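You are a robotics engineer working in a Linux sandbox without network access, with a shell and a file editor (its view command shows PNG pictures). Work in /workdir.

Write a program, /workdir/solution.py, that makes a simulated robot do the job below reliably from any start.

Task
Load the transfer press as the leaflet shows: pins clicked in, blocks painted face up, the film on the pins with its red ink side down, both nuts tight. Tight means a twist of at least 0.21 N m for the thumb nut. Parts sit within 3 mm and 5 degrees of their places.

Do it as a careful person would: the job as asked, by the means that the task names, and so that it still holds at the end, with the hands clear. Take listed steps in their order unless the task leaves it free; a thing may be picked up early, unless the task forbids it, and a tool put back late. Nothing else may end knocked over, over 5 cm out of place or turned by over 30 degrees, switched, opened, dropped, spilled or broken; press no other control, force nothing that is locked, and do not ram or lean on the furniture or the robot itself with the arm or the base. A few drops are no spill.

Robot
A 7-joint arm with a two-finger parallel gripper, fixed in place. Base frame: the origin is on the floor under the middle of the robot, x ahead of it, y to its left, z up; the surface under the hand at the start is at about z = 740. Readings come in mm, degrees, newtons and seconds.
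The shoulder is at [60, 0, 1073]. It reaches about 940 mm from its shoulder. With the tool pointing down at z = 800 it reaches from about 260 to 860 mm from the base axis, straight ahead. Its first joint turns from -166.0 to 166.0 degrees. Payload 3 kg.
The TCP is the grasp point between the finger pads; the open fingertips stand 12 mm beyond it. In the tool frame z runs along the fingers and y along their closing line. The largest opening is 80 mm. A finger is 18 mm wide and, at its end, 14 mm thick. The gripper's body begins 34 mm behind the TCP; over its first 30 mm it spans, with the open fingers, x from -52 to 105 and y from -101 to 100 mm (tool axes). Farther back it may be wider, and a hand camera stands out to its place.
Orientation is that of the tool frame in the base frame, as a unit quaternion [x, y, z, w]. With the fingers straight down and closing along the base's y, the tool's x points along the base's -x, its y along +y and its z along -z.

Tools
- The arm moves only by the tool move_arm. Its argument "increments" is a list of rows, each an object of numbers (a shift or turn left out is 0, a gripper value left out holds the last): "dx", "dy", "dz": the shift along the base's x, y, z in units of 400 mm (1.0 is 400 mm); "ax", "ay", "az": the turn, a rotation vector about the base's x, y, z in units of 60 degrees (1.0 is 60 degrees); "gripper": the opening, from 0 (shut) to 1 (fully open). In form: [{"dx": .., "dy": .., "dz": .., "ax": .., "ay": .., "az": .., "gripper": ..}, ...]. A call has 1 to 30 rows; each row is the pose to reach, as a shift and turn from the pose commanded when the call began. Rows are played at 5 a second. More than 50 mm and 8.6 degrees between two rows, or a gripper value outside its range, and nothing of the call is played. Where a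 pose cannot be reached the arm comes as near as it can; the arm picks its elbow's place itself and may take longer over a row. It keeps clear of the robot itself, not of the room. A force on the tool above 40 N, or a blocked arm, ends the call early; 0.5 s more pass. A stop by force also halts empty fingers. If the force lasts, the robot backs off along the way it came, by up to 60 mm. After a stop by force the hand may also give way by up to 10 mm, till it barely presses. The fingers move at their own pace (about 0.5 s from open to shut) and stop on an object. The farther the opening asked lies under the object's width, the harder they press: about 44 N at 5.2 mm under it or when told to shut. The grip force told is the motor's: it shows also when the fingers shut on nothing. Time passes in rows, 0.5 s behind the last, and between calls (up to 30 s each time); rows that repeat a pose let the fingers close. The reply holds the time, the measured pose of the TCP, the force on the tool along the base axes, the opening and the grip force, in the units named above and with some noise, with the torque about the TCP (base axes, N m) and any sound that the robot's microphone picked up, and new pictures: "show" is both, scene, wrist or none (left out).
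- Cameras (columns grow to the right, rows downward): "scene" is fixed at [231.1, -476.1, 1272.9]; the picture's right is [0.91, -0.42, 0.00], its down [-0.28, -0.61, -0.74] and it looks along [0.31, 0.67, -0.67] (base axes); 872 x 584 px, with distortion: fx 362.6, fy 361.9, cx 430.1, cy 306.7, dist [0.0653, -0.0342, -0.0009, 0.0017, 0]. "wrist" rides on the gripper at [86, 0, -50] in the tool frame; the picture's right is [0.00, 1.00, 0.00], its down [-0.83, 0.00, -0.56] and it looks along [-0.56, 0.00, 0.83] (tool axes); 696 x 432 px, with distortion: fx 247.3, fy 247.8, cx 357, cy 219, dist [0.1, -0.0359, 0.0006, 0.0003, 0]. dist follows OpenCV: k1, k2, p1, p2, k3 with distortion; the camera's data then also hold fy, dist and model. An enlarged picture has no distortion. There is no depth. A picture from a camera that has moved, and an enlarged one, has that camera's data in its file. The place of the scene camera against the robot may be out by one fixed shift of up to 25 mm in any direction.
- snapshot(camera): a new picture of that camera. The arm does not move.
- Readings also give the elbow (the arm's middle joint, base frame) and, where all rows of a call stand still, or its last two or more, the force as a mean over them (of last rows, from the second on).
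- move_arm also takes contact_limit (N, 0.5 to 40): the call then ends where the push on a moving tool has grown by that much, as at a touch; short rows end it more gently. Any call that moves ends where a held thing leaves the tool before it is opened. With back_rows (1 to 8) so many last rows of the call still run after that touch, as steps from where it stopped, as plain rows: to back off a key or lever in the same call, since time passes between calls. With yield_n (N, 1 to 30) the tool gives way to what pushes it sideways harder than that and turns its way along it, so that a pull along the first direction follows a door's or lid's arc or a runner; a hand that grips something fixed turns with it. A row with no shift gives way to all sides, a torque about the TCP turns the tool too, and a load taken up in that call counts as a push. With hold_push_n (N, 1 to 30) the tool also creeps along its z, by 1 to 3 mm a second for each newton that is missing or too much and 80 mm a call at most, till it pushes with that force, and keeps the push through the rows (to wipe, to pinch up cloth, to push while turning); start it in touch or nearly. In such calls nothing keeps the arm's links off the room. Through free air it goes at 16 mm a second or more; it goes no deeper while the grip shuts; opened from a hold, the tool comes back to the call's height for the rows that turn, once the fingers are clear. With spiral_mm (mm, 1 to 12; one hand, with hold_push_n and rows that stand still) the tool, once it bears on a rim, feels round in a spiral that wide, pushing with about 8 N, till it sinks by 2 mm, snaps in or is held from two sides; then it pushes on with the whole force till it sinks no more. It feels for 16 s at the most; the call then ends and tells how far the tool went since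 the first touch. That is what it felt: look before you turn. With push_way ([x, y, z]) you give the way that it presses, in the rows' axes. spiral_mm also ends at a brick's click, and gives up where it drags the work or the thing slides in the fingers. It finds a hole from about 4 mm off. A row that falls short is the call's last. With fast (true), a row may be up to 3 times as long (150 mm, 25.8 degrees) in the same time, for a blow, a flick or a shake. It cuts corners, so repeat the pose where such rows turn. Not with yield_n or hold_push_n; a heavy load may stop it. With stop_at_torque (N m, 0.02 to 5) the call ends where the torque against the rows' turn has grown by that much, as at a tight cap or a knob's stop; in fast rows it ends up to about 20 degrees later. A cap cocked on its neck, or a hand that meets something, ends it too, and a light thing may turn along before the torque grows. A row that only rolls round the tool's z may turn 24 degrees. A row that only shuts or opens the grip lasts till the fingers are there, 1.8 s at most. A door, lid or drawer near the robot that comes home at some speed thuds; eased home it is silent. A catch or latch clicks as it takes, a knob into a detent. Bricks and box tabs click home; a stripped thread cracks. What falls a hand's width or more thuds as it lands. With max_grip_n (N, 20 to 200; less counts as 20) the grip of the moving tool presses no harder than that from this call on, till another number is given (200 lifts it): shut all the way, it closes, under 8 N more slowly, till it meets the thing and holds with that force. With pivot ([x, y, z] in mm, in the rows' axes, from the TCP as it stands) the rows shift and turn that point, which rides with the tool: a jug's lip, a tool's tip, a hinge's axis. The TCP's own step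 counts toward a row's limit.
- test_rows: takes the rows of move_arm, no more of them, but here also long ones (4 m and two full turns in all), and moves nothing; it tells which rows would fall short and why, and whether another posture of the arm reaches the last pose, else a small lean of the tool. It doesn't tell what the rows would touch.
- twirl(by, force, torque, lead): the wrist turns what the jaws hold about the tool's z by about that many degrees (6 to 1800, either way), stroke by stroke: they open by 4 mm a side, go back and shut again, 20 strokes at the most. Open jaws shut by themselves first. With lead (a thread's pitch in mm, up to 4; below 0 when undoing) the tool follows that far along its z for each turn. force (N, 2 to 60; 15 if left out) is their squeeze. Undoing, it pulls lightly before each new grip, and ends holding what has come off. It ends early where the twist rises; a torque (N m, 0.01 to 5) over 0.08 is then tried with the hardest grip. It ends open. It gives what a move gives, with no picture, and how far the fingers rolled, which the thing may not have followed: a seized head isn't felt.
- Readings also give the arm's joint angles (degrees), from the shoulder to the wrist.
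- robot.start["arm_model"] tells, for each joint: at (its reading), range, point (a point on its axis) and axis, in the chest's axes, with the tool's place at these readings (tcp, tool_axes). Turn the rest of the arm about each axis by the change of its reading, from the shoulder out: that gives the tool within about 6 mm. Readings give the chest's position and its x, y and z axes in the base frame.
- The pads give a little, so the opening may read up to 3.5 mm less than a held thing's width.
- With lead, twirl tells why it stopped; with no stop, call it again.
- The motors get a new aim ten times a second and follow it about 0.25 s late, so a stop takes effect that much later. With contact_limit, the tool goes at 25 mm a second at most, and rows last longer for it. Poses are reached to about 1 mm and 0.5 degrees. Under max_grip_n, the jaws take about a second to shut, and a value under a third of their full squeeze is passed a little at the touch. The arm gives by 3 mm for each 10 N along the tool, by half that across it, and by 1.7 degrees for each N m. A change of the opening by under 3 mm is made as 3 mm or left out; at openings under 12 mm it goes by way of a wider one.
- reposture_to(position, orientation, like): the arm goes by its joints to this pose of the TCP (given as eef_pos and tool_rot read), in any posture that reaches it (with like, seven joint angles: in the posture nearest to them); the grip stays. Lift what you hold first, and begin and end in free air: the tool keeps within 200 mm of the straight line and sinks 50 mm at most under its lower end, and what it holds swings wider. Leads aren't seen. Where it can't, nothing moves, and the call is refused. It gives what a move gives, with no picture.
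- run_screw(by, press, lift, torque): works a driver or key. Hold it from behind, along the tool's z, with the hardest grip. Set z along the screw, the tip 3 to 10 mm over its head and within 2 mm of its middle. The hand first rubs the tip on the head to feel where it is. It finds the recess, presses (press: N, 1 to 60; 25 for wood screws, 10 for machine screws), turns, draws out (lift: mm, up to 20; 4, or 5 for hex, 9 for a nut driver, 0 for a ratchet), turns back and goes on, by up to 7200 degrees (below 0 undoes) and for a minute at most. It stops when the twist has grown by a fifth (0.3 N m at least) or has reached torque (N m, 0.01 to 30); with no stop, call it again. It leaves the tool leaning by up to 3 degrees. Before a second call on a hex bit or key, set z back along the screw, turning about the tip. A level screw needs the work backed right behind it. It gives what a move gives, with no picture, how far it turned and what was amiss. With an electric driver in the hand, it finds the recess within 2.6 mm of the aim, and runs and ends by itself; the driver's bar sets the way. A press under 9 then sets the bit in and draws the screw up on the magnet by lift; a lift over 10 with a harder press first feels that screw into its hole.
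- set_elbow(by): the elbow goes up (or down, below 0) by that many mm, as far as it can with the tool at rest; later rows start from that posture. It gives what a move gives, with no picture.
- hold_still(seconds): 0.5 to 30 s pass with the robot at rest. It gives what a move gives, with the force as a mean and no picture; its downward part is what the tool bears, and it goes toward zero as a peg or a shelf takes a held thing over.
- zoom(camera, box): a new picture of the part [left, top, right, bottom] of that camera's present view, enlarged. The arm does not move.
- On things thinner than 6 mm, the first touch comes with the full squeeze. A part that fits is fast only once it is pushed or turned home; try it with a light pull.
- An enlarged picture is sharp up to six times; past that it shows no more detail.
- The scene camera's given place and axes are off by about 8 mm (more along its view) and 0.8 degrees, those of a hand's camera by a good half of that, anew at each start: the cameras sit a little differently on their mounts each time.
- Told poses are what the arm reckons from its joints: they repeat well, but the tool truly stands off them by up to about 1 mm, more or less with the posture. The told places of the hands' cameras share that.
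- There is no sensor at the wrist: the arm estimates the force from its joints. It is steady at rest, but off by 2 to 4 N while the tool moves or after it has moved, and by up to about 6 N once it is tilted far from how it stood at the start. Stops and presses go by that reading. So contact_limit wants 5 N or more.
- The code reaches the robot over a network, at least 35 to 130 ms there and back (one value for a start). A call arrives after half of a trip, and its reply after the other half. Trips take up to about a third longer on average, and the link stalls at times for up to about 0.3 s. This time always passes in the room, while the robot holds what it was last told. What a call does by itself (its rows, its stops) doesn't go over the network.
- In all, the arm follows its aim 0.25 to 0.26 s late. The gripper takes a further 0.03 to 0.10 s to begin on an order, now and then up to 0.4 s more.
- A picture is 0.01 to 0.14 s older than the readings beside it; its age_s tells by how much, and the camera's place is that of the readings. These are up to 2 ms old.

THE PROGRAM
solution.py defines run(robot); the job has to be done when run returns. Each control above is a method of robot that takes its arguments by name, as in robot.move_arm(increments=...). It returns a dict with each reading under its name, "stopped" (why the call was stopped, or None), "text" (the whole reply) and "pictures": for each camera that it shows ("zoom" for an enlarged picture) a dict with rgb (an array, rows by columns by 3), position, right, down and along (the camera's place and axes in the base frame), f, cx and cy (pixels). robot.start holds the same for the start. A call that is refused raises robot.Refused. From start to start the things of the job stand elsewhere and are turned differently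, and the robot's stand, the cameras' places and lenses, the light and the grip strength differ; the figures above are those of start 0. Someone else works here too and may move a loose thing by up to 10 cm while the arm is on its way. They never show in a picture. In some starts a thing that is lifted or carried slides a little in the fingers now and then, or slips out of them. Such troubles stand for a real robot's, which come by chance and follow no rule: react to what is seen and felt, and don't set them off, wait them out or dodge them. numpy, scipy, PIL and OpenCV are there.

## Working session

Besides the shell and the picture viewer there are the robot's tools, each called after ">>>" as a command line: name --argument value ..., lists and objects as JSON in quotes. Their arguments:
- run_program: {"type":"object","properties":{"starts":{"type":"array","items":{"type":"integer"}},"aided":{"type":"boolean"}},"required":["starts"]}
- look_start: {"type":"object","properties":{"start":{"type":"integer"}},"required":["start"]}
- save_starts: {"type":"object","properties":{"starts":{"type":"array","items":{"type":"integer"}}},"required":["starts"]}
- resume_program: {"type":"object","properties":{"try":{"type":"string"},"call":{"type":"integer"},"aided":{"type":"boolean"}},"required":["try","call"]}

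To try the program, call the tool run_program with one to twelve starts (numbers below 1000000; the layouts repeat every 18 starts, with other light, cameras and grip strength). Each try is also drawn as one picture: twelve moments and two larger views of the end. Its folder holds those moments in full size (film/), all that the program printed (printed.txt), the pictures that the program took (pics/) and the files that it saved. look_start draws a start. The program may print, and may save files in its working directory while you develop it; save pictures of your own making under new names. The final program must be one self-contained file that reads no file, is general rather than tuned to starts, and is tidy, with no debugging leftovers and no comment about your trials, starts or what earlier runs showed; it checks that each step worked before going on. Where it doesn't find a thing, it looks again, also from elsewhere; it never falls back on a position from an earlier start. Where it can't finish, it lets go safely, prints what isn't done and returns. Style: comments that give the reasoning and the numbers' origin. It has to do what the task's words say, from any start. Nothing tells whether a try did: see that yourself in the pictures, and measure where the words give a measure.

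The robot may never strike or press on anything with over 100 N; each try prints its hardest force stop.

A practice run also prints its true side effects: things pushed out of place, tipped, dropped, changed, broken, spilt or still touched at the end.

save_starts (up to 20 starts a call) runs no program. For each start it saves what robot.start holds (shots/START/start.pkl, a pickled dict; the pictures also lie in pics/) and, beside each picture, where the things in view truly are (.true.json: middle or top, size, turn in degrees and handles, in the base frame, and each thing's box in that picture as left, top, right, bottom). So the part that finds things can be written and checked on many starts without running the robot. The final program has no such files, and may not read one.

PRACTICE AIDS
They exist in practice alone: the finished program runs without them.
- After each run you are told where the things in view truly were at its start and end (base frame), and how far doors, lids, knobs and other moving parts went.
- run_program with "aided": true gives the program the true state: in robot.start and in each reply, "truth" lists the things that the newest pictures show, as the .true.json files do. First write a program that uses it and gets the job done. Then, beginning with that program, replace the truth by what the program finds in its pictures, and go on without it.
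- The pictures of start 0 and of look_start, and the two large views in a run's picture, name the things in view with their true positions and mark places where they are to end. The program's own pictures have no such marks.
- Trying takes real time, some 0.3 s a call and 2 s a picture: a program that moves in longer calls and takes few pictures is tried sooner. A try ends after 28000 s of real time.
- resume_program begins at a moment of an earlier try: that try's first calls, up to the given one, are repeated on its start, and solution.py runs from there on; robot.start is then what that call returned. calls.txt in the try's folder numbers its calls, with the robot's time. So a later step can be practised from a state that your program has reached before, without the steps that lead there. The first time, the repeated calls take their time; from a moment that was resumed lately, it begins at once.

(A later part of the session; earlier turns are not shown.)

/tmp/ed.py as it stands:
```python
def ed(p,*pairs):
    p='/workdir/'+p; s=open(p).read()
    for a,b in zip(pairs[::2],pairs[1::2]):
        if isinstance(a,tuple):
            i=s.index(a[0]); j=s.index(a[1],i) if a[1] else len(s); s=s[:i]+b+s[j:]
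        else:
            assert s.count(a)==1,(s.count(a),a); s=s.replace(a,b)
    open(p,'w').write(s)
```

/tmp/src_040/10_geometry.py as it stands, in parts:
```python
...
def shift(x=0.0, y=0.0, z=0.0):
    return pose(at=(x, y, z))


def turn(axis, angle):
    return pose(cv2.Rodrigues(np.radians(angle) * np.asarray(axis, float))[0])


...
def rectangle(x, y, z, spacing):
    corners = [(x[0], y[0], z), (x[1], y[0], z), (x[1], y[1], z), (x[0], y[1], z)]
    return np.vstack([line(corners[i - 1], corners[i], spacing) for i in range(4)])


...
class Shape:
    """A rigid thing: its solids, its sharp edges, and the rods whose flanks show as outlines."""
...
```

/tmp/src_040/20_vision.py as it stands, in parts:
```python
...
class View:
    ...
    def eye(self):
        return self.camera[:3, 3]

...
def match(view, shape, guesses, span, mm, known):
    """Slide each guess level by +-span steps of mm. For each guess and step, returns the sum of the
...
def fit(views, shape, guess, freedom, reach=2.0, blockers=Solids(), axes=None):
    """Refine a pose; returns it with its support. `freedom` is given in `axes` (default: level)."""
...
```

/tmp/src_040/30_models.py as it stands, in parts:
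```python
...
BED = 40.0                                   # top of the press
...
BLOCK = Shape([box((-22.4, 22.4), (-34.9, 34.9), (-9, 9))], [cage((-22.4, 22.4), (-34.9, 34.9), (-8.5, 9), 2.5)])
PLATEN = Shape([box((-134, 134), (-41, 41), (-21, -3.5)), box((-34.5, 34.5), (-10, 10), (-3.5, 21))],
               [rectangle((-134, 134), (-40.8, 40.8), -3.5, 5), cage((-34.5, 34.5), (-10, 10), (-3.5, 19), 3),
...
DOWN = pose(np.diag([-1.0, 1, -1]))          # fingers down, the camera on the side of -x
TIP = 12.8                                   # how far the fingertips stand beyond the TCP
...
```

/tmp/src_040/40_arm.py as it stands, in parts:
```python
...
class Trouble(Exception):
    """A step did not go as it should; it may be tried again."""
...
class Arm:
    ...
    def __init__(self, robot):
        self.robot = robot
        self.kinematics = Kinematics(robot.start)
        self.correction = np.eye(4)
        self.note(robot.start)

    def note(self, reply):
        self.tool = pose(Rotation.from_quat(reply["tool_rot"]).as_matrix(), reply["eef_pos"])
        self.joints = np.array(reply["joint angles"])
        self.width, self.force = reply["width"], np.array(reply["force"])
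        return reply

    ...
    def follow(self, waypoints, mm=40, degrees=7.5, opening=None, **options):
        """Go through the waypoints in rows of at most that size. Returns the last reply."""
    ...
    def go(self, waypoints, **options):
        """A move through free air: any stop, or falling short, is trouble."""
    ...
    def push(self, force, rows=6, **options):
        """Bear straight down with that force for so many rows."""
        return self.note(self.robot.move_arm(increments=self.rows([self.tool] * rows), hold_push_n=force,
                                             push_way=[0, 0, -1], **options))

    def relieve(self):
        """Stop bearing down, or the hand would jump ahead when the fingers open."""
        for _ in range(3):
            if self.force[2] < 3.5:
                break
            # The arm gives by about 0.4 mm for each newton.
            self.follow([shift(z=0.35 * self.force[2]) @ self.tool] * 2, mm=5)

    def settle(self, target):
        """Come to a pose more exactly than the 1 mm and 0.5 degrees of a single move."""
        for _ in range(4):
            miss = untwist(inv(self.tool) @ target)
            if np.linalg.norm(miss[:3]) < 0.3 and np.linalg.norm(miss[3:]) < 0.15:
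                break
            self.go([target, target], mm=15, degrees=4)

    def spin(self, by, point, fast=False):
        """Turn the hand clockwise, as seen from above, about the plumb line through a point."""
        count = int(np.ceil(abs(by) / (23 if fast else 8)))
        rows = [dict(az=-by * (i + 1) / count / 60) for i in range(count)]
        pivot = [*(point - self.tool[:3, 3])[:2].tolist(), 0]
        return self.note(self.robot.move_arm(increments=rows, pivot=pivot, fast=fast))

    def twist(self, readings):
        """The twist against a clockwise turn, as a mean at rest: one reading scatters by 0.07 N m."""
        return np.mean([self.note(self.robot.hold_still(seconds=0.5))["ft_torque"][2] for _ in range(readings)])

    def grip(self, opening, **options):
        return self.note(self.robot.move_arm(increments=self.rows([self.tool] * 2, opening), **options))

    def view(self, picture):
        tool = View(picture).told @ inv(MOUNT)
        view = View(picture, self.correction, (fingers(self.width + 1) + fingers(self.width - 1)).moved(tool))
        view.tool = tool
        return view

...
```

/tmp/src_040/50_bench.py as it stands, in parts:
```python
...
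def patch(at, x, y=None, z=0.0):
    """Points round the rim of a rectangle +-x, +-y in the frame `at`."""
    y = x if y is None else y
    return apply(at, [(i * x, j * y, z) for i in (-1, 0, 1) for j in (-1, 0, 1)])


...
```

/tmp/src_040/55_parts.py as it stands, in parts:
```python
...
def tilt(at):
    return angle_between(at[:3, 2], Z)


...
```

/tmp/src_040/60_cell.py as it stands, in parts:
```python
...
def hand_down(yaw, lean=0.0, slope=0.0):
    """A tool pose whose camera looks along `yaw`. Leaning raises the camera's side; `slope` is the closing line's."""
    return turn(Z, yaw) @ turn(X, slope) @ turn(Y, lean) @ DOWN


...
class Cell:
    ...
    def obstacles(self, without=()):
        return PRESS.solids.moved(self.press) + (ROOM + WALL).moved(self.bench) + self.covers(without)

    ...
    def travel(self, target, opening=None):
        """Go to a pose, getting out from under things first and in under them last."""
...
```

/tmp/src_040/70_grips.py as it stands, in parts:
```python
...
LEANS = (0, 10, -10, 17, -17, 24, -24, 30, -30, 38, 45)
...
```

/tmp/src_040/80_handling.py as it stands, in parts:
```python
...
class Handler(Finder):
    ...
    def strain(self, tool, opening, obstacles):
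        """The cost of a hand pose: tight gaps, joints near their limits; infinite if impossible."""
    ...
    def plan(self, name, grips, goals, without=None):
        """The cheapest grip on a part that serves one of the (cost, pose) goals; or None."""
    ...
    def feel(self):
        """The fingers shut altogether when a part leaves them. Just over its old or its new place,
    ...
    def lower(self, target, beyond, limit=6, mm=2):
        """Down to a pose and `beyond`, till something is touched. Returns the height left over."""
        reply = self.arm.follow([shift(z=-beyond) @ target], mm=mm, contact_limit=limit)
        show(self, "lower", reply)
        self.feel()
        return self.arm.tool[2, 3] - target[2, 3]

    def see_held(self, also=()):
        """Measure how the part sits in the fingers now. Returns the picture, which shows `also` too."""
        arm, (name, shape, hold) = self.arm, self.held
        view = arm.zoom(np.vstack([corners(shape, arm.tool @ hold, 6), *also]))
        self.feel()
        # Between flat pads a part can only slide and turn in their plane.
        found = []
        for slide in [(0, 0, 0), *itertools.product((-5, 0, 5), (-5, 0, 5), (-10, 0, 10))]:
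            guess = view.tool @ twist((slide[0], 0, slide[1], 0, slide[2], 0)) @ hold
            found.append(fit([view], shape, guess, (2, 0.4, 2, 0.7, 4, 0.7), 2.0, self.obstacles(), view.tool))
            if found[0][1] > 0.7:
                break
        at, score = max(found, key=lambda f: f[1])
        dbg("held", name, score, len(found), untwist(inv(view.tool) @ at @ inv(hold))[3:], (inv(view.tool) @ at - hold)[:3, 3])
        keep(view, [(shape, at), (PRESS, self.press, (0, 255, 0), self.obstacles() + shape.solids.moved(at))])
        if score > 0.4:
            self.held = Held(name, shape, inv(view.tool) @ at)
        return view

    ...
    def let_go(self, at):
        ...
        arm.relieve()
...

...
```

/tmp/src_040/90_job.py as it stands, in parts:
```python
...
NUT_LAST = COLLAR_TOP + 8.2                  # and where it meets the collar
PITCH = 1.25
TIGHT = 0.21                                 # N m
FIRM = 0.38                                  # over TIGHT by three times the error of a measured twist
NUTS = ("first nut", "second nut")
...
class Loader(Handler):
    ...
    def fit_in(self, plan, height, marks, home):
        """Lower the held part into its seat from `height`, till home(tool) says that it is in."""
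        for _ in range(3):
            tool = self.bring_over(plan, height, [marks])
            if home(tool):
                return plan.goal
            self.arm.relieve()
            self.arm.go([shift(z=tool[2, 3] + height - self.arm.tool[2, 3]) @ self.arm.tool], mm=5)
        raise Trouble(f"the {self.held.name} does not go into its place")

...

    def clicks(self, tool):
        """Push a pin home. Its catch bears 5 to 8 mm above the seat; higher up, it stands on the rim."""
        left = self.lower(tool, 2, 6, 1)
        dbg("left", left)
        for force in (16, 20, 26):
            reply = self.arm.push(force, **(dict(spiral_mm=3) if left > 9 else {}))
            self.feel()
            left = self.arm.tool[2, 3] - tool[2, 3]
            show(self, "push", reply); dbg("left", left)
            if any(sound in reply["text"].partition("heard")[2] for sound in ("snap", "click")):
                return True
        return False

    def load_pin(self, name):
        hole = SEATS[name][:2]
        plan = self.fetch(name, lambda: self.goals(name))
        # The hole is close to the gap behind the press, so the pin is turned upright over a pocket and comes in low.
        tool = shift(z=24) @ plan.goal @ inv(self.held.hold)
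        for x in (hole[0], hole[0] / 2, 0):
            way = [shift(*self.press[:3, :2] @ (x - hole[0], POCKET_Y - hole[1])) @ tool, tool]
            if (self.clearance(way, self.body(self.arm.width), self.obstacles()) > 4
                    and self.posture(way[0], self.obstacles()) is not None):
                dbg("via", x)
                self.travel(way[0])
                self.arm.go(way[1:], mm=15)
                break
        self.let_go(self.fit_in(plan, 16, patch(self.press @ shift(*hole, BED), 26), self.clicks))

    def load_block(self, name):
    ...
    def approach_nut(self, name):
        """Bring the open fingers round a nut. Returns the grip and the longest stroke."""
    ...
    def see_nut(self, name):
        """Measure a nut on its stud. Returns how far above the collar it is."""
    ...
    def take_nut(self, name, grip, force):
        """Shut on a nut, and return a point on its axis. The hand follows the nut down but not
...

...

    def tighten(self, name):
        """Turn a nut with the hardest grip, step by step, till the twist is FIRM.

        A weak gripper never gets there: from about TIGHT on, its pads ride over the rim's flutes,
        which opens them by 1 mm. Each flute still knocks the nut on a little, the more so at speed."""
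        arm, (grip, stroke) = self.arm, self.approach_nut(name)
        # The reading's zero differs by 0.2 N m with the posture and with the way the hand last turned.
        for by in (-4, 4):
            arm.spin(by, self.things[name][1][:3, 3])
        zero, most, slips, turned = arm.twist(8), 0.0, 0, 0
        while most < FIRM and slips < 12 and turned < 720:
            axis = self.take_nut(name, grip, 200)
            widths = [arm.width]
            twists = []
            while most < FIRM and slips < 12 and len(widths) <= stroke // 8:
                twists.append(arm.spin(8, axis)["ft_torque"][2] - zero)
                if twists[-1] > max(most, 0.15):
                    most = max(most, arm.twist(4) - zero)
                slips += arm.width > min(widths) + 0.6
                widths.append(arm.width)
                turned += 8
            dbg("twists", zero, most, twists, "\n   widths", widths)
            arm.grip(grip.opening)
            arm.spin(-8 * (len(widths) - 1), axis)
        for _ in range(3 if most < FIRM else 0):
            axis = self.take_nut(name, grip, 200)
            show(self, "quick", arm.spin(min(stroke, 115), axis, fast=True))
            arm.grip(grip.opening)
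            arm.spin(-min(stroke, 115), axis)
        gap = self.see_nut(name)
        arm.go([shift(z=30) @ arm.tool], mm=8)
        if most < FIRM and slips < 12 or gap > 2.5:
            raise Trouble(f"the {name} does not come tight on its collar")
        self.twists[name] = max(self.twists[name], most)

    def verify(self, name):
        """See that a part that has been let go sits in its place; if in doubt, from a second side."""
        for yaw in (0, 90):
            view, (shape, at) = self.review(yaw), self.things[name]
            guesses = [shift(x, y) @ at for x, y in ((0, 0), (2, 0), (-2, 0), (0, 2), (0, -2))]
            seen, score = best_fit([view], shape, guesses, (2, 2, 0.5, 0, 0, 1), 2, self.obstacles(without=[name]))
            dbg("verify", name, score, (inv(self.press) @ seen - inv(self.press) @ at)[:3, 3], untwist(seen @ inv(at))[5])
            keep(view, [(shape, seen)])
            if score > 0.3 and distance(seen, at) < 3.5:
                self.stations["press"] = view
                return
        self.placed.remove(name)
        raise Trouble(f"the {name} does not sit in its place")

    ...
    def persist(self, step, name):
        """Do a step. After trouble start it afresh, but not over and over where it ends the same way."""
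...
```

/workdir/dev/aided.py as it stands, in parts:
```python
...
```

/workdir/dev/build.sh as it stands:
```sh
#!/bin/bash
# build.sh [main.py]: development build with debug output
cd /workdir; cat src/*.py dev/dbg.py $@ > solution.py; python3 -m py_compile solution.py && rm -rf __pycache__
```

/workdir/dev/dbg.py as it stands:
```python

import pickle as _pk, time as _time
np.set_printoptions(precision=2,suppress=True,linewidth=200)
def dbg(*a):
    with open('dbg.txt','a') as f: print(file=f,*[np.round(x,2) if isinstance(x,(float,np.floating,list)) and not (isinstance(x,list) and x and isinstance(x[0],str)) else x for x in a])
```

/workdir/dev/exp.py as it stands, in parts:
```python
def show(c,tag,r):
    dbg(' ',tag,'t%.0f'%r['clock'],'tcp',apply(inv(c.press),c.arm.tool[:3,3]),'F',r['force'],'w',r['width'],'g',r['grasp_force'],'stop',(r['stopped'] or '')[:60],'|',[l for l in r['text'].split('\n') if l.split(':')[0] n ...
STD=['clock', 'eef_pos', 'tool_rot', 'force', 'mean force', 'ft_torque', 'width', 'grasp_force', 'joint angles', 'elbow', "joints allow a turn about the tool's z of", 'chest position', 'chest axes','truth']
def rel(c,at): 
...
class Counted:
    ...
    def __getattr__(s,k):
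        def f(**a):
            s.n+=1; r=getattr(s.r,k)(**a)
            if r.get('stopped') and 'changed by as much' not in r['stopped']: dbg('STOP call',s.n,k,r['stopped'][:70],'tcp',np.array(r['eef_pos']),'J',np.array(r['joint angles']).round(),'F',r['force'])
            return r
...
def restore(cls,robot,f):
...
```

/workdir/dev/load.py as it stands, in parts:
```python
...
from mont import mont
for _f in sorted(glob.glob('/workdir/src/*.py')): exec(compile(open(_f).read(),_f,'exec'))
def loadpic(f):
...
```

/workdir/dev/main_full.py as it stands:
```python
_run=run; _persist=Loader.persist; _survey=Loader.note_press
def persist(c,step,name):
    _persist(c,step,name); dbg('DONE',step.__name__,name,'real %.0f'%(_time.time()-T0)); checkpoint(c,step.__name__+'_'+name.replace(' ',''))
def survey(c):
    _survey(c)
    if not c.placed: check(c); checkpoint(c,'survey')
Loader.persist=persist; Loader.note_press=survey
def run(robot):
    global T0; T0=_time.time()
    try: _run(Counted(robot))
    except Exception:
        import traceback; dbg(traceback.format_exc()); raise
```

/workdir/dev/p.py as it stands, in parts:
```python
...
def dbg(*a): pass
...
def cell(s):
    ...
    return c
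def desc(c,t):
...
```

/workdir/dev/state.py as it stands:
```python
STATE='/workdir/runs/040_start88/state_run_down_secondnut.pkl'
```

```bash
cd /workdir; cat > /tmp/e.py <<'EOF'
exec(open('/tmp/ed.py').read())
ed('src/30_models.py', "PLATEN = Shape(", """# From close by, the lower edge of its 4 mm of paint can be clearer than the top edge, and be taken for it.
HELD_BLOCK = Shape(BLOCK.solids, [BLOCK.edges, rectangle((-22.4, 22.4), (-34.9, 34.9), 5, 2.5)])
PLATEN = Shape(""")
ed('src/40_arm.py', """        self.correction = np.eye(4)
        self.note""", """        self.correction = np.eye(4)
        self.snaps = 0                       # how often a catch has been heard to take
        self.note""",
"""        self.width, self.force = reply["width"], np.array(reply["force"])
""", """        self.width, self.squeeze, self.force = reply["width"], reply["grasp_force"], np.array(reply["force"])
        self.snaps += any(sound in reply["text"].partition("heard")[2] for sound in ("snap", "click"))
""")
ed('src/80_handling.py', ("        # Between flat pads a part can only slide", "        dbg(\"held\", name"), """        # Between flat pads a part can only slide and turn in their plane. The smallest changes are the likeliest.
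        score, slides = 0, itertools.product((0, -2, 2, -5, 5), (0, -5, 5, 10, 15), (0, -10, 10))
        for x, z, tip in sorted(slides, key=np.linalg.norm):
            seen, merit = fit([view], HELD_BLOCK if shape is BLOCK else shape, view.tool @ twist((x, 0, z, 0, tip, 0)) @ hold,
                              (2, 0.4, 2, 0.7, 4, 0.7), 2.0, self.obstacles(), view.tool)
            merit -= np.linalg.norm((x, z, tip)) / 200
            if merit >= score or not (x or z or tip):
                at, score = seen, merit
            if score > 0.68:
                break
""", 'dbg("held", name, score, len(found), ', 'dbg("held", name, score, (x, z, tip), ')
ed('src/90_job.py',
"""        raise Trouble(f"the {self.held.name} does not go into its place")""",
"""        self.shunned.append(plan.grip.tool)
        raise Trouble(f"the {self.held.name} does not go into its place")""",
("    def clicks(self, tool):", "    def load_pin"), '''    def enters(self, tool):
        """Push a pin into its hole, as hard as the pads' friction allows. Its catch bears 3 to 8 mm
        above the seat; 10 mm up, it stands on the rim."""
        arm, seat, snaps = self.arm, tool @ self.held.hold, self.arm.snaps
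        left = self.lower(tool, 2, 6, 1)
        dbg("left", left)
        reply = arm.push(min(PIN_PUSH, 0.6 * arm.squeeze), **(dict(spiral_mm=3) if left > 9 else {}))
        show(self, "push", reply); dbg("left", arm.tool[2, 3] - tool[2, 3])
        self.feel()
        if arm.snaps > snaps:
            return True
        # It may have slid in the fingers instead of going in.
        self.see_held()
        dbg("stands", (arm.tool @ self.held.hold - seat)[2, 3])
        return (arm.tool @ self.held.hold - seat)[2, 3] < 6

    def press_pin(self, name):
        """Click in a pin that stands on its catch, with the shut fingertips on its tip."""
        arm, others, snaps = self.arm, self.obstacles(without=[name]), self.arm.snaps
        tools = (self.seat(name) @ shift(z=19) @ hand_down(yaw, lean) @ shift(z=-TIP)
                 for lean in LEANS[:5] for yaw in range(0, 360, 15))
        tool = min(tools, key=lambda tool: self.strain(tool, 0, others) + tilt(tool @ DOWN))
        dbg("press pin", rel(self, tool))
        self.travel(shift(z=25) @ tool, 0)
        arm.settle(shift(z=14) @ tool)
        dbg("left", self.lower(tool, 0, 6, 1))
        for force in (18, 25, 32):
            if arm.snaps == snaps:
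                show(self, "press", arm.push(force))
                dbg("left", arm.tool[2, 3] - tool[2, 3])
        arm.relieve()
        arm.go([shift(z=25) @ tool], mm=8)
        if arm.snaps == snaps:
            raise Trouble(f"the {name} does not click in")

''',
"""        self.let_go(self.fit_in(plan, 16, patch(self.press @ shift(*hole, BED), 26), self.clicks))
""", """        snaps = self.arm.snaps
        self.let_go(self.fit_in(plan, 16, patch(self.press @ shift(*hole, BED), 26), self.enters))
        if self.arm.snaps == snaps:
            self.press_pin(name)
""",
"PITCH = 1.25\n", "PITCH = 1.25\nPIN_PUSH = 16\n",
("    def tighten(self, name):", "    def verify"), '''    def tighten(self, name):
        """Turn a nut with the hardest grip, step by step, till the twist is FIRM or the pads ride
        over the rim's flutes, which opens them by 1 mm."""
        arm, (grip, stroke) = self.arm, self.approach_nut(name)
        # The reading's zero differs by 0.2 N m with the posture and with the way the hand last turned.
        for by in (-4, 4):
            arm.spin(by, self.things[name][1][:3, 3])
        zero, most, slips, turned = arm.twist(8), 0.0, 0, 0
        while most < FIRM and slips < 8 and turned < 900:
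            axis = self.take_nut(name, grip, 200)
            widths = [arm.width]
            while most < FIRM and slips < 8 and len(widths) <= stroke // 8:
                if arm.spin(8, axis)["ft_torque"][2] - zero > max(most, 0.15):
                    most = max(most, arm.twist(4) - zero)
                slips += arm.width > min(widths) + 0.5
                widths.append(arm.width)
                turned += 8
            dbg("twists", zero, most, slips, turned, arm.squeeze)
            arm.grip(grip.opening)
            arm.spin(-8 * (len(widths) - 1), axis)
        # The flutes pass on 0.01 N m for each newton of grip, which with a weak gripper is barely TIGHT;
        # at speed it is half as much again. Under a 24 N grip, such a stroke cannot drag the press along.
        for _ in range(4):
            axis = self.take_nut(name, grip, 24)
            show(self, "quick", arm.spin(min(stroke, 69), axis, fast=True))
            arm.grip(grip.opening)
        gap = self.see_nut(name)
        arm.go([shift(z=30) @ arm.tool], mm=8)
        if most < FIRM and slips < 8 or gap > 2.5:
            raise Trouble(f"the {name} does not come tight on its collar")
        self.twists[name] = max(self.twists[name], most)

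''')
EOF
python3 /tmp/e.py; cat > /tmp/q.py <<'EOF'
exec(open('/workdir/dev/p.py').read().split("if __name__")[0])
for s in map(int,sys.argv[1:]):
    c=cell(s); o=[]
    for n in ('first pin','second pin'):
        others=c.obstacles(without=[n])
        T=[(c.strain(t,0,others)+tilt(t@DOWN),t) for t in (c.seat(n)@shift(z=19)@hand_down(yaw,lean)@shift(z=-TIP) for lean in LEANS[:5] for yaw in range(0,360,15))]
        b=min(T,key=lambda t:t[0]); o.append('%.0f %s n%d'%(b[0],desc(c,b[1]),sum(t[0]<np.inf for t in T)))
    print(s,o,end='; ')
EOF
dev/par.sh /tmp/q.py $(seq 0 17); grep -E 'CHECKPOINT survey|CHECKPOINT load_firstpin' runs/040_start94/dbg.txt; cat dev/drop.py
```

```text
0 ['0 119/0 n60', '0 119/0 n60']; 2 ['1 105/0 n58', '0 105/0 n60']; 4 ['0 119/0 n60', '0 105/0 n53']; 6 ['0 119/0 n60', '0 119/0 n57']; 8 ['0 119/0 n60', '0 105/0 n60']; 10 ['0 119/0 n60', '0 119/0 n60']; 12 ['0 105/0 n58', '0 105/0 n60']; 14 ['10 119/-10 n36', '17 105/-17 n12']; 16 ['1 135/0 n58', '0 119/0 n60']; 1 ['0 119/0 n60', '0 105/0 n60']; 3 ['0 119/0 n60', '0 105/0 n60']; 5 ['1 75/0 n56', '0 105/0 n60']; 7 ['1 105/0 n56', '0 119/0 n56']; 9 ['0 119/0 n60', '0 119/0 n60']; 11 ['0 119/0 n60', '0 105/0 n60']; 13 ['1 75/0 n54', '0 105/0 n57']; 15 ['0 119/0 n60', '0 119/0 n60']; 17 ['0 119/0 n60', '0 105/0 n60']; CHECKPOINT survey call 83
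CHECKPOINT load_firstpin call 255
class Dropper(Counted):
    def arm_drops(s,c,names,seed=0):
        rng=np.random.default_rng(seed+int(abs(sum(s.start['joint angles']))*10)+int(np.asarray(s.start['pictures']['wrist']['rgb']).sum()%1000))
        s.c=c; s.due={n:int(rng.uniform(1,55 if 'pin' in n else 24)) for n in names}
    def move_arm(s,**a):
        call=Counted.__getattr__(s,'move_arm'); c=s.__dict__.get('c'); rows=a['increments']
        if c is None or not c.held or c.held.name not in s.__dict__.get('due',{}) or len(a)>1 or rows[0]==rows[-1] and len(rows)>1: return call(**a)
        n=c.held.name
        if s.due[n]>=len(rows): s.due[n]-=len(rows); return call(**a)
        k=s.due.pop(n); g=min(1,(c.arm.width+9)/80)
        rows=[dict(r) for r in rows[:k+2]]
        for r in rows[k:]: r['gripper']=g
        call(increments=rows); r=call(increments=[dict(gripper=0)]*2); Counted.__getattr__(s,'hold_still')(seconds=2)
        key={'pin':'pin','collar':'collar','nut':'nut','block':n.split()[0]}.get(n.split()[-1],n); key='mounted' if n=='film' else key
        T=[(apply(inv(c.bench),t['centre']).round().tolist(),round(t.get('tilt',-1))) for t in s.r.snapshot(camera='scene').get('truth',[]) if key in t['name']]
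        dbg('DROP',n,'true',str(T)); r['stopped']='dev drop'; return r
def run(robot):
    global T0; T0=_time.time()
    try:
        if 'STATE' in globals(): c=restore(Loader,robot,STATE); c.robot.__class__=Dropper
        else:
            c=Loader(Dropper(robot)); c.find_press(); c.survey(); c.note_press(); check(c); checkpoint(c,'survey')
        c.robot.arm_drops(c,DROPS,SEED)
        for name in PARTS:
            if name in c.placed: continue
            try: c.persist(c.load,name); dbg('DONE',name,'real %.0f'%(_time.time()-T0)); checkpoint(c,'load_'+name.replace(' ',''))
            except Trouble as t:
                dbg('FAILED',name,str(t)); break
            if name==LAST: break
    except Exception:
        import traceback; dbg(traceback.format_exc()); raise
```

```bash
cd /workdir; cat > dev/main_exp.py <<'EOF'
def run(robot):
    try: exp(robot)
    except Exception:
        import traceback; dbg(traceback.format_exc()); raise
def exp(robot):
    global PIN_PUSH
    c=restore(Loader,robot,STATE)
    for name,f in zip(('first pin','second pin'),FORCES):
        PIN_PUSH=f; c.persist(c.load,name); dbg('DONE',name)
EOF
echo "STATE='/workdir/runs/040_start94/state_survey.pkl'; FORCES=(16,10)" > dev/state.py; dev/build.sh dev/exp.py dev/aided.py dev/state.py dev/main_exp.py; grep -E 'CHECKPOINT survey' runs/040_start86/dbg.txt
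```

```text
CHECKPOINT survey call 93
```

>>> resume_program --try "040_start94" --call 83

```text
start 94: the program ran to its end; ended at 451 s after 188 calls; force stops 0; side effects: none; picture: runs/043_start94/film.png
truly, at the start (base frame, mm): white painting block middle [613.0, 166.0, 749.0], turned -35.0 degrees; yellow painting block middle [678.0, 132.0, 749.0], turned -39.0 degrees; blue painting block middle [566.0, 212.0, 749.0], turned -45.0 degrees; pressure collar middle [492.0, 354.0, 761.0], turned -121.0 degrees; pressure collar middle [528.0, 274.0, 745.0], turned 4.0 degrees; mounted film middle [531.0, 463.0, 823.0], turned -45.0 degrees; press platen middle [921.0, 43.0, 761.0], turned 30.0 degrees; register pin middle [348.0, 427.0, 747.0], turned 163.0 degrees; thumb nut middle [410.0, 478.0, 748.0], turned 65.0 degrees; register pin middle [614.0, 565.0, 747.0], turned 168.0 degrees; thumb nut middle [494.0, 214.0, 748.0], turned -79.0 degrees; fittings board middle [455.0, 356.0, 748.0], turned -45.0 degrees; film holder middle [529.0, 461.0, 756.0], turned -45.0 degrees; transfer press middle [710.0, 258.0, 789.0], turned -45.0 degrees
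truly, at the end (base frame, mm): white painting block middle [613.0, 166.0, 749.0], turned -35.0 degrees; yellow painting block middle [678.0, 132.0, 749.0], turned -39.0 degrees; blue painting block middle [566.0, 212.0, 749.0], turned -45.0 degrees; pressure collar middle [492.0, 354.0, 761.0], turned -121.0 degrees; pressure collar middle [528.0, 274.0, 745.0], turned 4.0 degrees; mounted film middle [531.0, 463.0, 823.0], turned -45.0 degrees; press platen middle [921.0, 43.0, 761.0], turned 30.0 degrees; register pin middle [706.0, 324.0, 789.0], turned -147.0 degrees; thumb nut middle [410.0, 478.0, 748.0], turned 65.0 degrees; register pin middle [776.0, 253.0, 788.0], turned -134.0 degrees; thumb nut middle [494.0, 214.0, 748.0], turned -79.0 degrees; leaflet middle [828.0, 376.0, 873.0], turned -45.0 degrees; transfer press middle [710.0, 258.0, 789.0], turned -45.0 degrees; film holder middle [529.0, 461.0, 756.0], turned -45.0 degrees; fittings board middle [455.0, 356.0, 748.0], turned -45.0 degrees
truly, parts that move: brown mailer left inner wall turns from 90 (shut) to 0 (open) degrees: -0 at the start, -0 to -0 on the way, -0 at the end; brown mailer left wall top turns from 90 (shut) to 0 (open) degrees: -0 at the start, -0 to -0 on the way, -0 at the end; brown mailer left outer wall turns from 90 (shut) to 0 (open) degrees: -0 at the start, -0 to -0 on the way, -0 at the end; brown mailer left back ear turns from 90 (shut) to 0 (open) degrees: 0 at the start, 0 to 0 on the way, 0 at the end; brown mailer left front ear turns from 90 (shut) to 0 (open) degrees: -0 at the start, -0 to -0 on the way, -0 at the end
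```

```bash
cd /workdir; grep -E '^held|push|press|^left|^stands|DONE|TROUBLE|STOP|verify|Error' runs/043_start94/dbg.txt | sed 's/  */ /g' | cut -c1-170
```

```text
held first pin 0.88 (0, 0, 0) [0.06 0.2 0.33] [-0.29 0.26 -0.35]
held first pin 0.85 (0, 0, 0) [ 0.3 -0.36 -0.13] [-0.25 0.19 0.01]
press seen 0.82 [-0.28 -0.33 -0.14]
left 7.73
 push t272 tcp [-50.69 37.4 61. ] F [ 1.1 1.5 14. ] w 13.2 g 25.9 stop | []
left 2.33
held first pin 0.82 (0, 0, 0) [-0.11 5.99 0.06] [-0.66 0.06 -0.56]
stands 3.26
press pin [-50. 44. 80.8 -60. 0. 0. -1. ]
left 2.4
 press t291 tcp [-48.79 46.1 82.4 ] F [-2.2 0. 17.2] w 0.0 g 19.7 stop | []
left 1.6
 press t292 tcp [-49.01 45.89 79. ] F [-4.8 -2.5 24.3] w 0.0 g 20.1 stop | ['heard: snap']
left -1.8
verify first pin 0.78 [-0.01 0.8 -0.03] 0.0
DONE first pin
held second pin 0.79 (0, 0, 0) [-0. -0.14 0.18] [-0.03 0.23 -0.21]
held second pin 0.87 (0, 0, 0) [ 0.4 -0.21 -0.18] [-0.56 0.07 0.28]
press seen 0.84 [-0.1 -0.5 -0.11]
left 4.37
 push t424 tcp [50.85 35.28 63.1 ] F [1.1 1.5 9.3] w 13.2 g 25.9 stop | []
left 4.07
held second pin 0.92 (0, 0, 0) [-0.41 -0.97 0.18] [-0.39 0.15 -0.42]
stands 4.67
press pin [ 50. 44. 80.8 -75. 0. 0. -1. ]
left 3.1
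 press t442 tcp [50.84 45.89 79.1 ] F [-1.6 1. 17. ] w 0.0 g 19.9 stop | ['heard: snap']
left -1.7
verify second pin 0.84 [ 0.51 -0.1 -0.01] 0.0
DONE second pin
```

```bash
cd /workdir; grep -nE '\b(dbg|show|keep|rel|sname)\(' src/*.py | grep -vE '^\S+\s+dbg\("[^"]*"[^;]*\)$' | cut -c1-190; grep -nE 'dbg\(.*(self\.lower|arm\.(push|spin|grip|follow))' src/*.py | cut -c1-150; cat dev/dbg.py; head -30 src/10_geometry.py
```

```text
src/60_cell.py:127:        dbg("cross", len(stops), lift, room, len(way), round(max(t[2, 3] for t in way) - BENCH_Z)) if self.held or len(stops) > 1 or lift or room < 10 else 0
src/65_finder.py:131:            dbg("film", score, rel(self, film)); keep(view, [(FILM, film)])
src/65_finder.py:160:            dbg("face", sight, blue); keep(view, [(BLOCK, at)])
src/65_finder.py:208:            keep(views[-1], [seen[1:]] if seen.shape else [])
src/65_finder.py:220:            dbg("fallen", fallen.support, fallen.shape and rel(self, fallen.at)); keep(views[-1], [fallen[1:]] if fallen.shape else [])
src/65_finder.py:291:        dbg("confirm", name, score, untwist(seen @ inv(at))[5], (seen - at)[:3, 3]); keep(view, [(shape, seen)])
src/80_handling.py:186:        show(self, "slid", arm.follow([end] * 3, mm=2.5, degrees=1, hold_push_n=5, push_way=[0, 0, -1]))
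src/80_handling.py:270:        show(self, "grip", arm.grip(0, max_grip_n=200))
src/80_handling.py:281:        show(self, "lift", reply)
src/80_handling.py:301:        show(self, "lower", reply)
src/80_handling.py:321:        keep(view, [(shape, at), (PRESS, self.press, (0, 255, 0), self.obstacles() + shape.solids.moved(at))])
src/80_handling.py:334:        dbg("held film", score, untwist(inv(tool @ hold @ holes) @ seen @ holes)); keep(view, [(FILM, seen)])
src/90_job.py:57:            show(self, "spiral", arm.push(9, spiral_mm=3))
src/90_job.py:70:        show(self, "push", reply); dbg("left", arm.tool[2, 3] - tool[2, 3])
src/90_job.py:91:                show(self, "press", arm.push(force))
src/90_job.py:149:        dbg("film on press", score, untwist(inv(self.seat("film")) @ seen)); keep(view, [(FILM, seen)])
src/90_job.py:187:            show(self, "first turn %d" % by, self.arm.spin(by, nut[:3, 3]))
src/90_job.py:237:            keep(view, [(NUT, seen)])
src/90_job.py:263:                show(self, "stroke %d" % (due / count), arm.spin(due / count, axis))
src/90_job.py:296:            show(self, "quick", arm.spin(min(stroke, 69), axis, fast=True))
src/90_job.py:311:            keep(view, [(shape, seen)])
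src/90_job.py:88:        dbg("left", self.lower(tool, 0, 6, 1))
src/90_job.py:137:        dbg("left", self.lower(tool, 0, 6, 1))

import pickle as _pk, time as _time
np.set_printoptions(precision=2,suppress=True,linewidth=200)
def dbg(*a):
    with open('dbg.txt','a') as f: print(file=f,*[np.round(x,2) if isinstance(x,(float,np.floating,list)) and not (isinstance(x,list) and x and isinstance(x[0],str)) else x for x in a])
import collections
import contextlib
import functools
import itertools

import cv2
import numpy as np
from scipy.optimize import least_squares
from scipy.spatial.transform import Rotation

# ---------------------------------------------------------------------------------------------
# Poses are 4 x 4 matrices. Lengths are in mm and angles in degrees throughout.
# ---------------------------------------------------------------------------------------------

X, Y, Z = np.eye(3)


def pose(rot=np.eye(3), at=(0, 0, 0)):
    out = np.eye(4)
    out[:3, :3], out[:3, 3] = rot, at
    return out


def shift(x=0.0, y=0.0, z=0.0):
    return pose(at=(x, y, z))


def turn(axis, angle):
    return pose(cv2.Rodrigues(np.radians(angle) * np.asarray(axis, float))[0])
```

```bash
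cd /workdir; cat > /tmp/e.py <<'EOF'
import re,glob
exec(open('/tmp/ed.py').read())
for f in glob.glob('/workdir/src/*.py'):
    out=[]
    for l in open(f).read().split('\n'):
        ind=l[:len(l)-len(l.lstrip())]; s=l.strip()
        m=re.match(r'show\(self, (".*?"(?: % (?:by|\(due / count\)))?), ((?:self\.)?arm\..*)\)$',s)
        if m: out+=[ind+m.group(2), ind+'show(self, %s)'%m.group(1)]; continue
        if s=='dbg("left", self.lower(tool, 0, 6, 1))': out+=[ind+'self.lower(tool, 0, 6, 1)', ind+'dbg("left", self.arm.tool[2, 3] - tool[2, 3])']; continue
        l=re.sub(r'show\(self, ("[a-z]+"), reply\)',r'show(self, \1)',l)
        out.append(l)
    open(f,'w').write('\n'.join(out))
ed('src/80_handling.py','reply = self.arm.follow([shift(z=-beyond)','self.arm.follow([shift(z=-beyond)')
ed('src/90_job.py','reply = arm.push(min(PIN_PUSH,','arm.push(min(16,','PIN_PUSH = 16\n','')
ed('dev/exp.py',"def show(c,tag,r):\n","def show(c,tag):\n    r=LAST_REPLY[0]\n","STD=[","LAST_REPLY=[None]\nSTD=[","r=getattr(s.r,k)(**a)\n","r=getattr(s.r,k)(**a); LAST_REPLY[0]=r\n")
EOF
python3 /tmp/e.py
cat > src/00_head.py <<'EOF'
"""Load the transfer press as its leaflet shows.

The order is the leaflet's: both pins clicked into their holes, the white, yellow and blue blocks in
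their pockets paint up, the film on the pins with its red side down, the platen, the collars, and
the nuts, which are run down and tightened in turn.

The press is found first, and its known shape calibrates the hand's camera. Then the bench is looked
over for the parts. Each one is measured afresh before it is gripped, again in the fingers, and once
more in its place. A step that goes wrong is begun anew; a part that has been moved or has slipped
from the hand is searched for.
"""

EOF
cat > dev/final.sh <<'EOF'
#!/bin/bash
cd /workdir; cat src/*.py | grep -vE '^\s+(dbg|keep|show)\(' > ${1:-solution.py}; python3 -m py_compile ${1:-solution.py}; rm -rf __pycache__
grep -nE '\b(dbg|show|keep|rel|sname)\(' ${1:-solution.py}; python3 -m pyflakes ${1:-solution.py} 2>&1 | head; wc -l ${1:-solution.py}
EOF
chmod +x dev/final.sh; dev/final.sh /tmp/final.py; cat > /tmp/unused.py <<'EOF'
import ast,sys,re,builtins
src=open(sys.argv[1]).read(); T=ast.parse(src)
top=[n.name for n in ast.walk(T) if isinstance(n,(ast.FunctionDef,ast.ClassDef))]+[x.id for n in T.body if isinstance(n,ast.Assign) for t in n.targets for x in ast.walk(t) if isinstance(x,ast.Name)]
for n in set(top):
    if len(re.findall(r'\b%s\b'%n,src))<2: print('unused',n)
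for f in ast.walk(T):
    if isinstance(f,ast.FunctionDef):
        st={x.id for x in ast.walk(f) if isinstance(x,ast.Name) and isinstance(x.ctx,ast.Store)}|{a.arg for a in f.args.args}
        ld={x.id for x in ast.walk(f) if isinstance(x,ast.Name) and isinstance(x.ctx,ast.Load)}
        if st-ld-{'_','self'}: print(f.name,st-ld-{'_','self'})
names={x.id for x in ast.walk(T) if isinstance(x,ast.Name) and isinstance(x.ctx,ast.Store)}|{a.arg for x in ast.walk(T) if isinstance(x,ast.arguments) for a in x.args+x.kwonlyargs+[y for y in (x.vararg,x.kwarg) if y]}|set(top)|set(dir(builtins))|{'np','cv2','collections','contextlib','functools','itertools','least_squares','Rotation'}|{h.name for h in ast.walk(T) if isinstance(h,ast.ExceptHandler)}
print('undefined',{x.id for x in ast.walk(T) if isinstance(x,ast.Name)}-names)
print('long lines',sum(len(l)>120 for l in src.split('\n')),max(map(len,src.split('\n'))))
EOF
python3 /tmp/unused.py /tmp/final.py; grep -n -B1 -A1 -E '^\s+(dbg|keep|show)\(' src/*.py | grep -E 'show\(' | cut -c1-110 | head -20
```

```text
python3.13: No module named pyflakes
2435 /tmp/final.py
unused __iter__
unused __add__
undefined set()
long lines 17 134
src/80_handling.py:187:        show(self, "slid")
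src/80_handling.py:272:        show(self, "grip")
src/80_handling.py:283:        show(self, "lift")
src/80_handling.py:303:        show(self, "lower")
src/90_job.py:57:            show(self, "spiral")
src/90_job.py:71:        show(self, "push", reply); dbg("left")
src/90_job.py:94:                show(self, "press")
src/90_job.py:192:            show(self, "first turn %d" % by)
src/90_job.py:269:                show(self, "stroke %d" % (due / count))
src/90_job.py:303:            show(self, "quick")
```

```bash
cd /workdir; sed -n 64,80p src/90_job.py; python3 - <<'EOF'
exec(open('/tmp/ed.py').read())
ed('src/90_job.py','        arm.tool[2, 3] - tool[2, 3]\n        show(self, "push", reply); dbg("left")\n','        show(self, "push"); dbg("left", arm.tool[2, 3] - tool[2, 3])\n')
EOF
python3 - <<'EOF'
import ast,glob
for f in sorted(glob.glob('/workdir/src/*.py')):
    for n in ast.walk(ast.parse(open(f).read())):
        if isinstance(n,ast.Expr) and not isinstance(n.value,(ast.Call,ast.Constant,ast.Yield,ast.YieldFrom)): print(f,n.lineno)
EOF
dev/build.sh dev/exp.py dev/aided.py dev/main_full.py; rm -rf /tmp/src_044; cp -r src /tmp/src_044
```

```text
        """Push a pin into its hole, as hard as the pads' friction allows. Its catch bears 3 to 8 mm
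        above the seat; 10 mm up, it stands on the rim."""
        arm, seat, snaps = self.arm, tool @ self.held.hold, self.arm.snaps
        left = self.lower(tool, 2, 6, 1)
        dbg("left", left)
        arm.push(min(16, 0.6 * arm.squeeze), **(dict(spiral_mm=3) if left > 9 else {}))
        arm.tool[2, 3] - tool[2, 3]
        show(self, "push", reply); dbg("left")
        self.feel()
        if arm.snaps > snaps:
            return True
        # It may have slid in the fingers instead of going in.
        self.see_held()
        dbg("stands", (arm.tool @ self.held.hold - seat)[2, 3])
        return (arm.tool @ self.held.hold - seat)[2, 3] < 6

    def press_pin(self, name):
/workdir/src/60_cell.py 127
```

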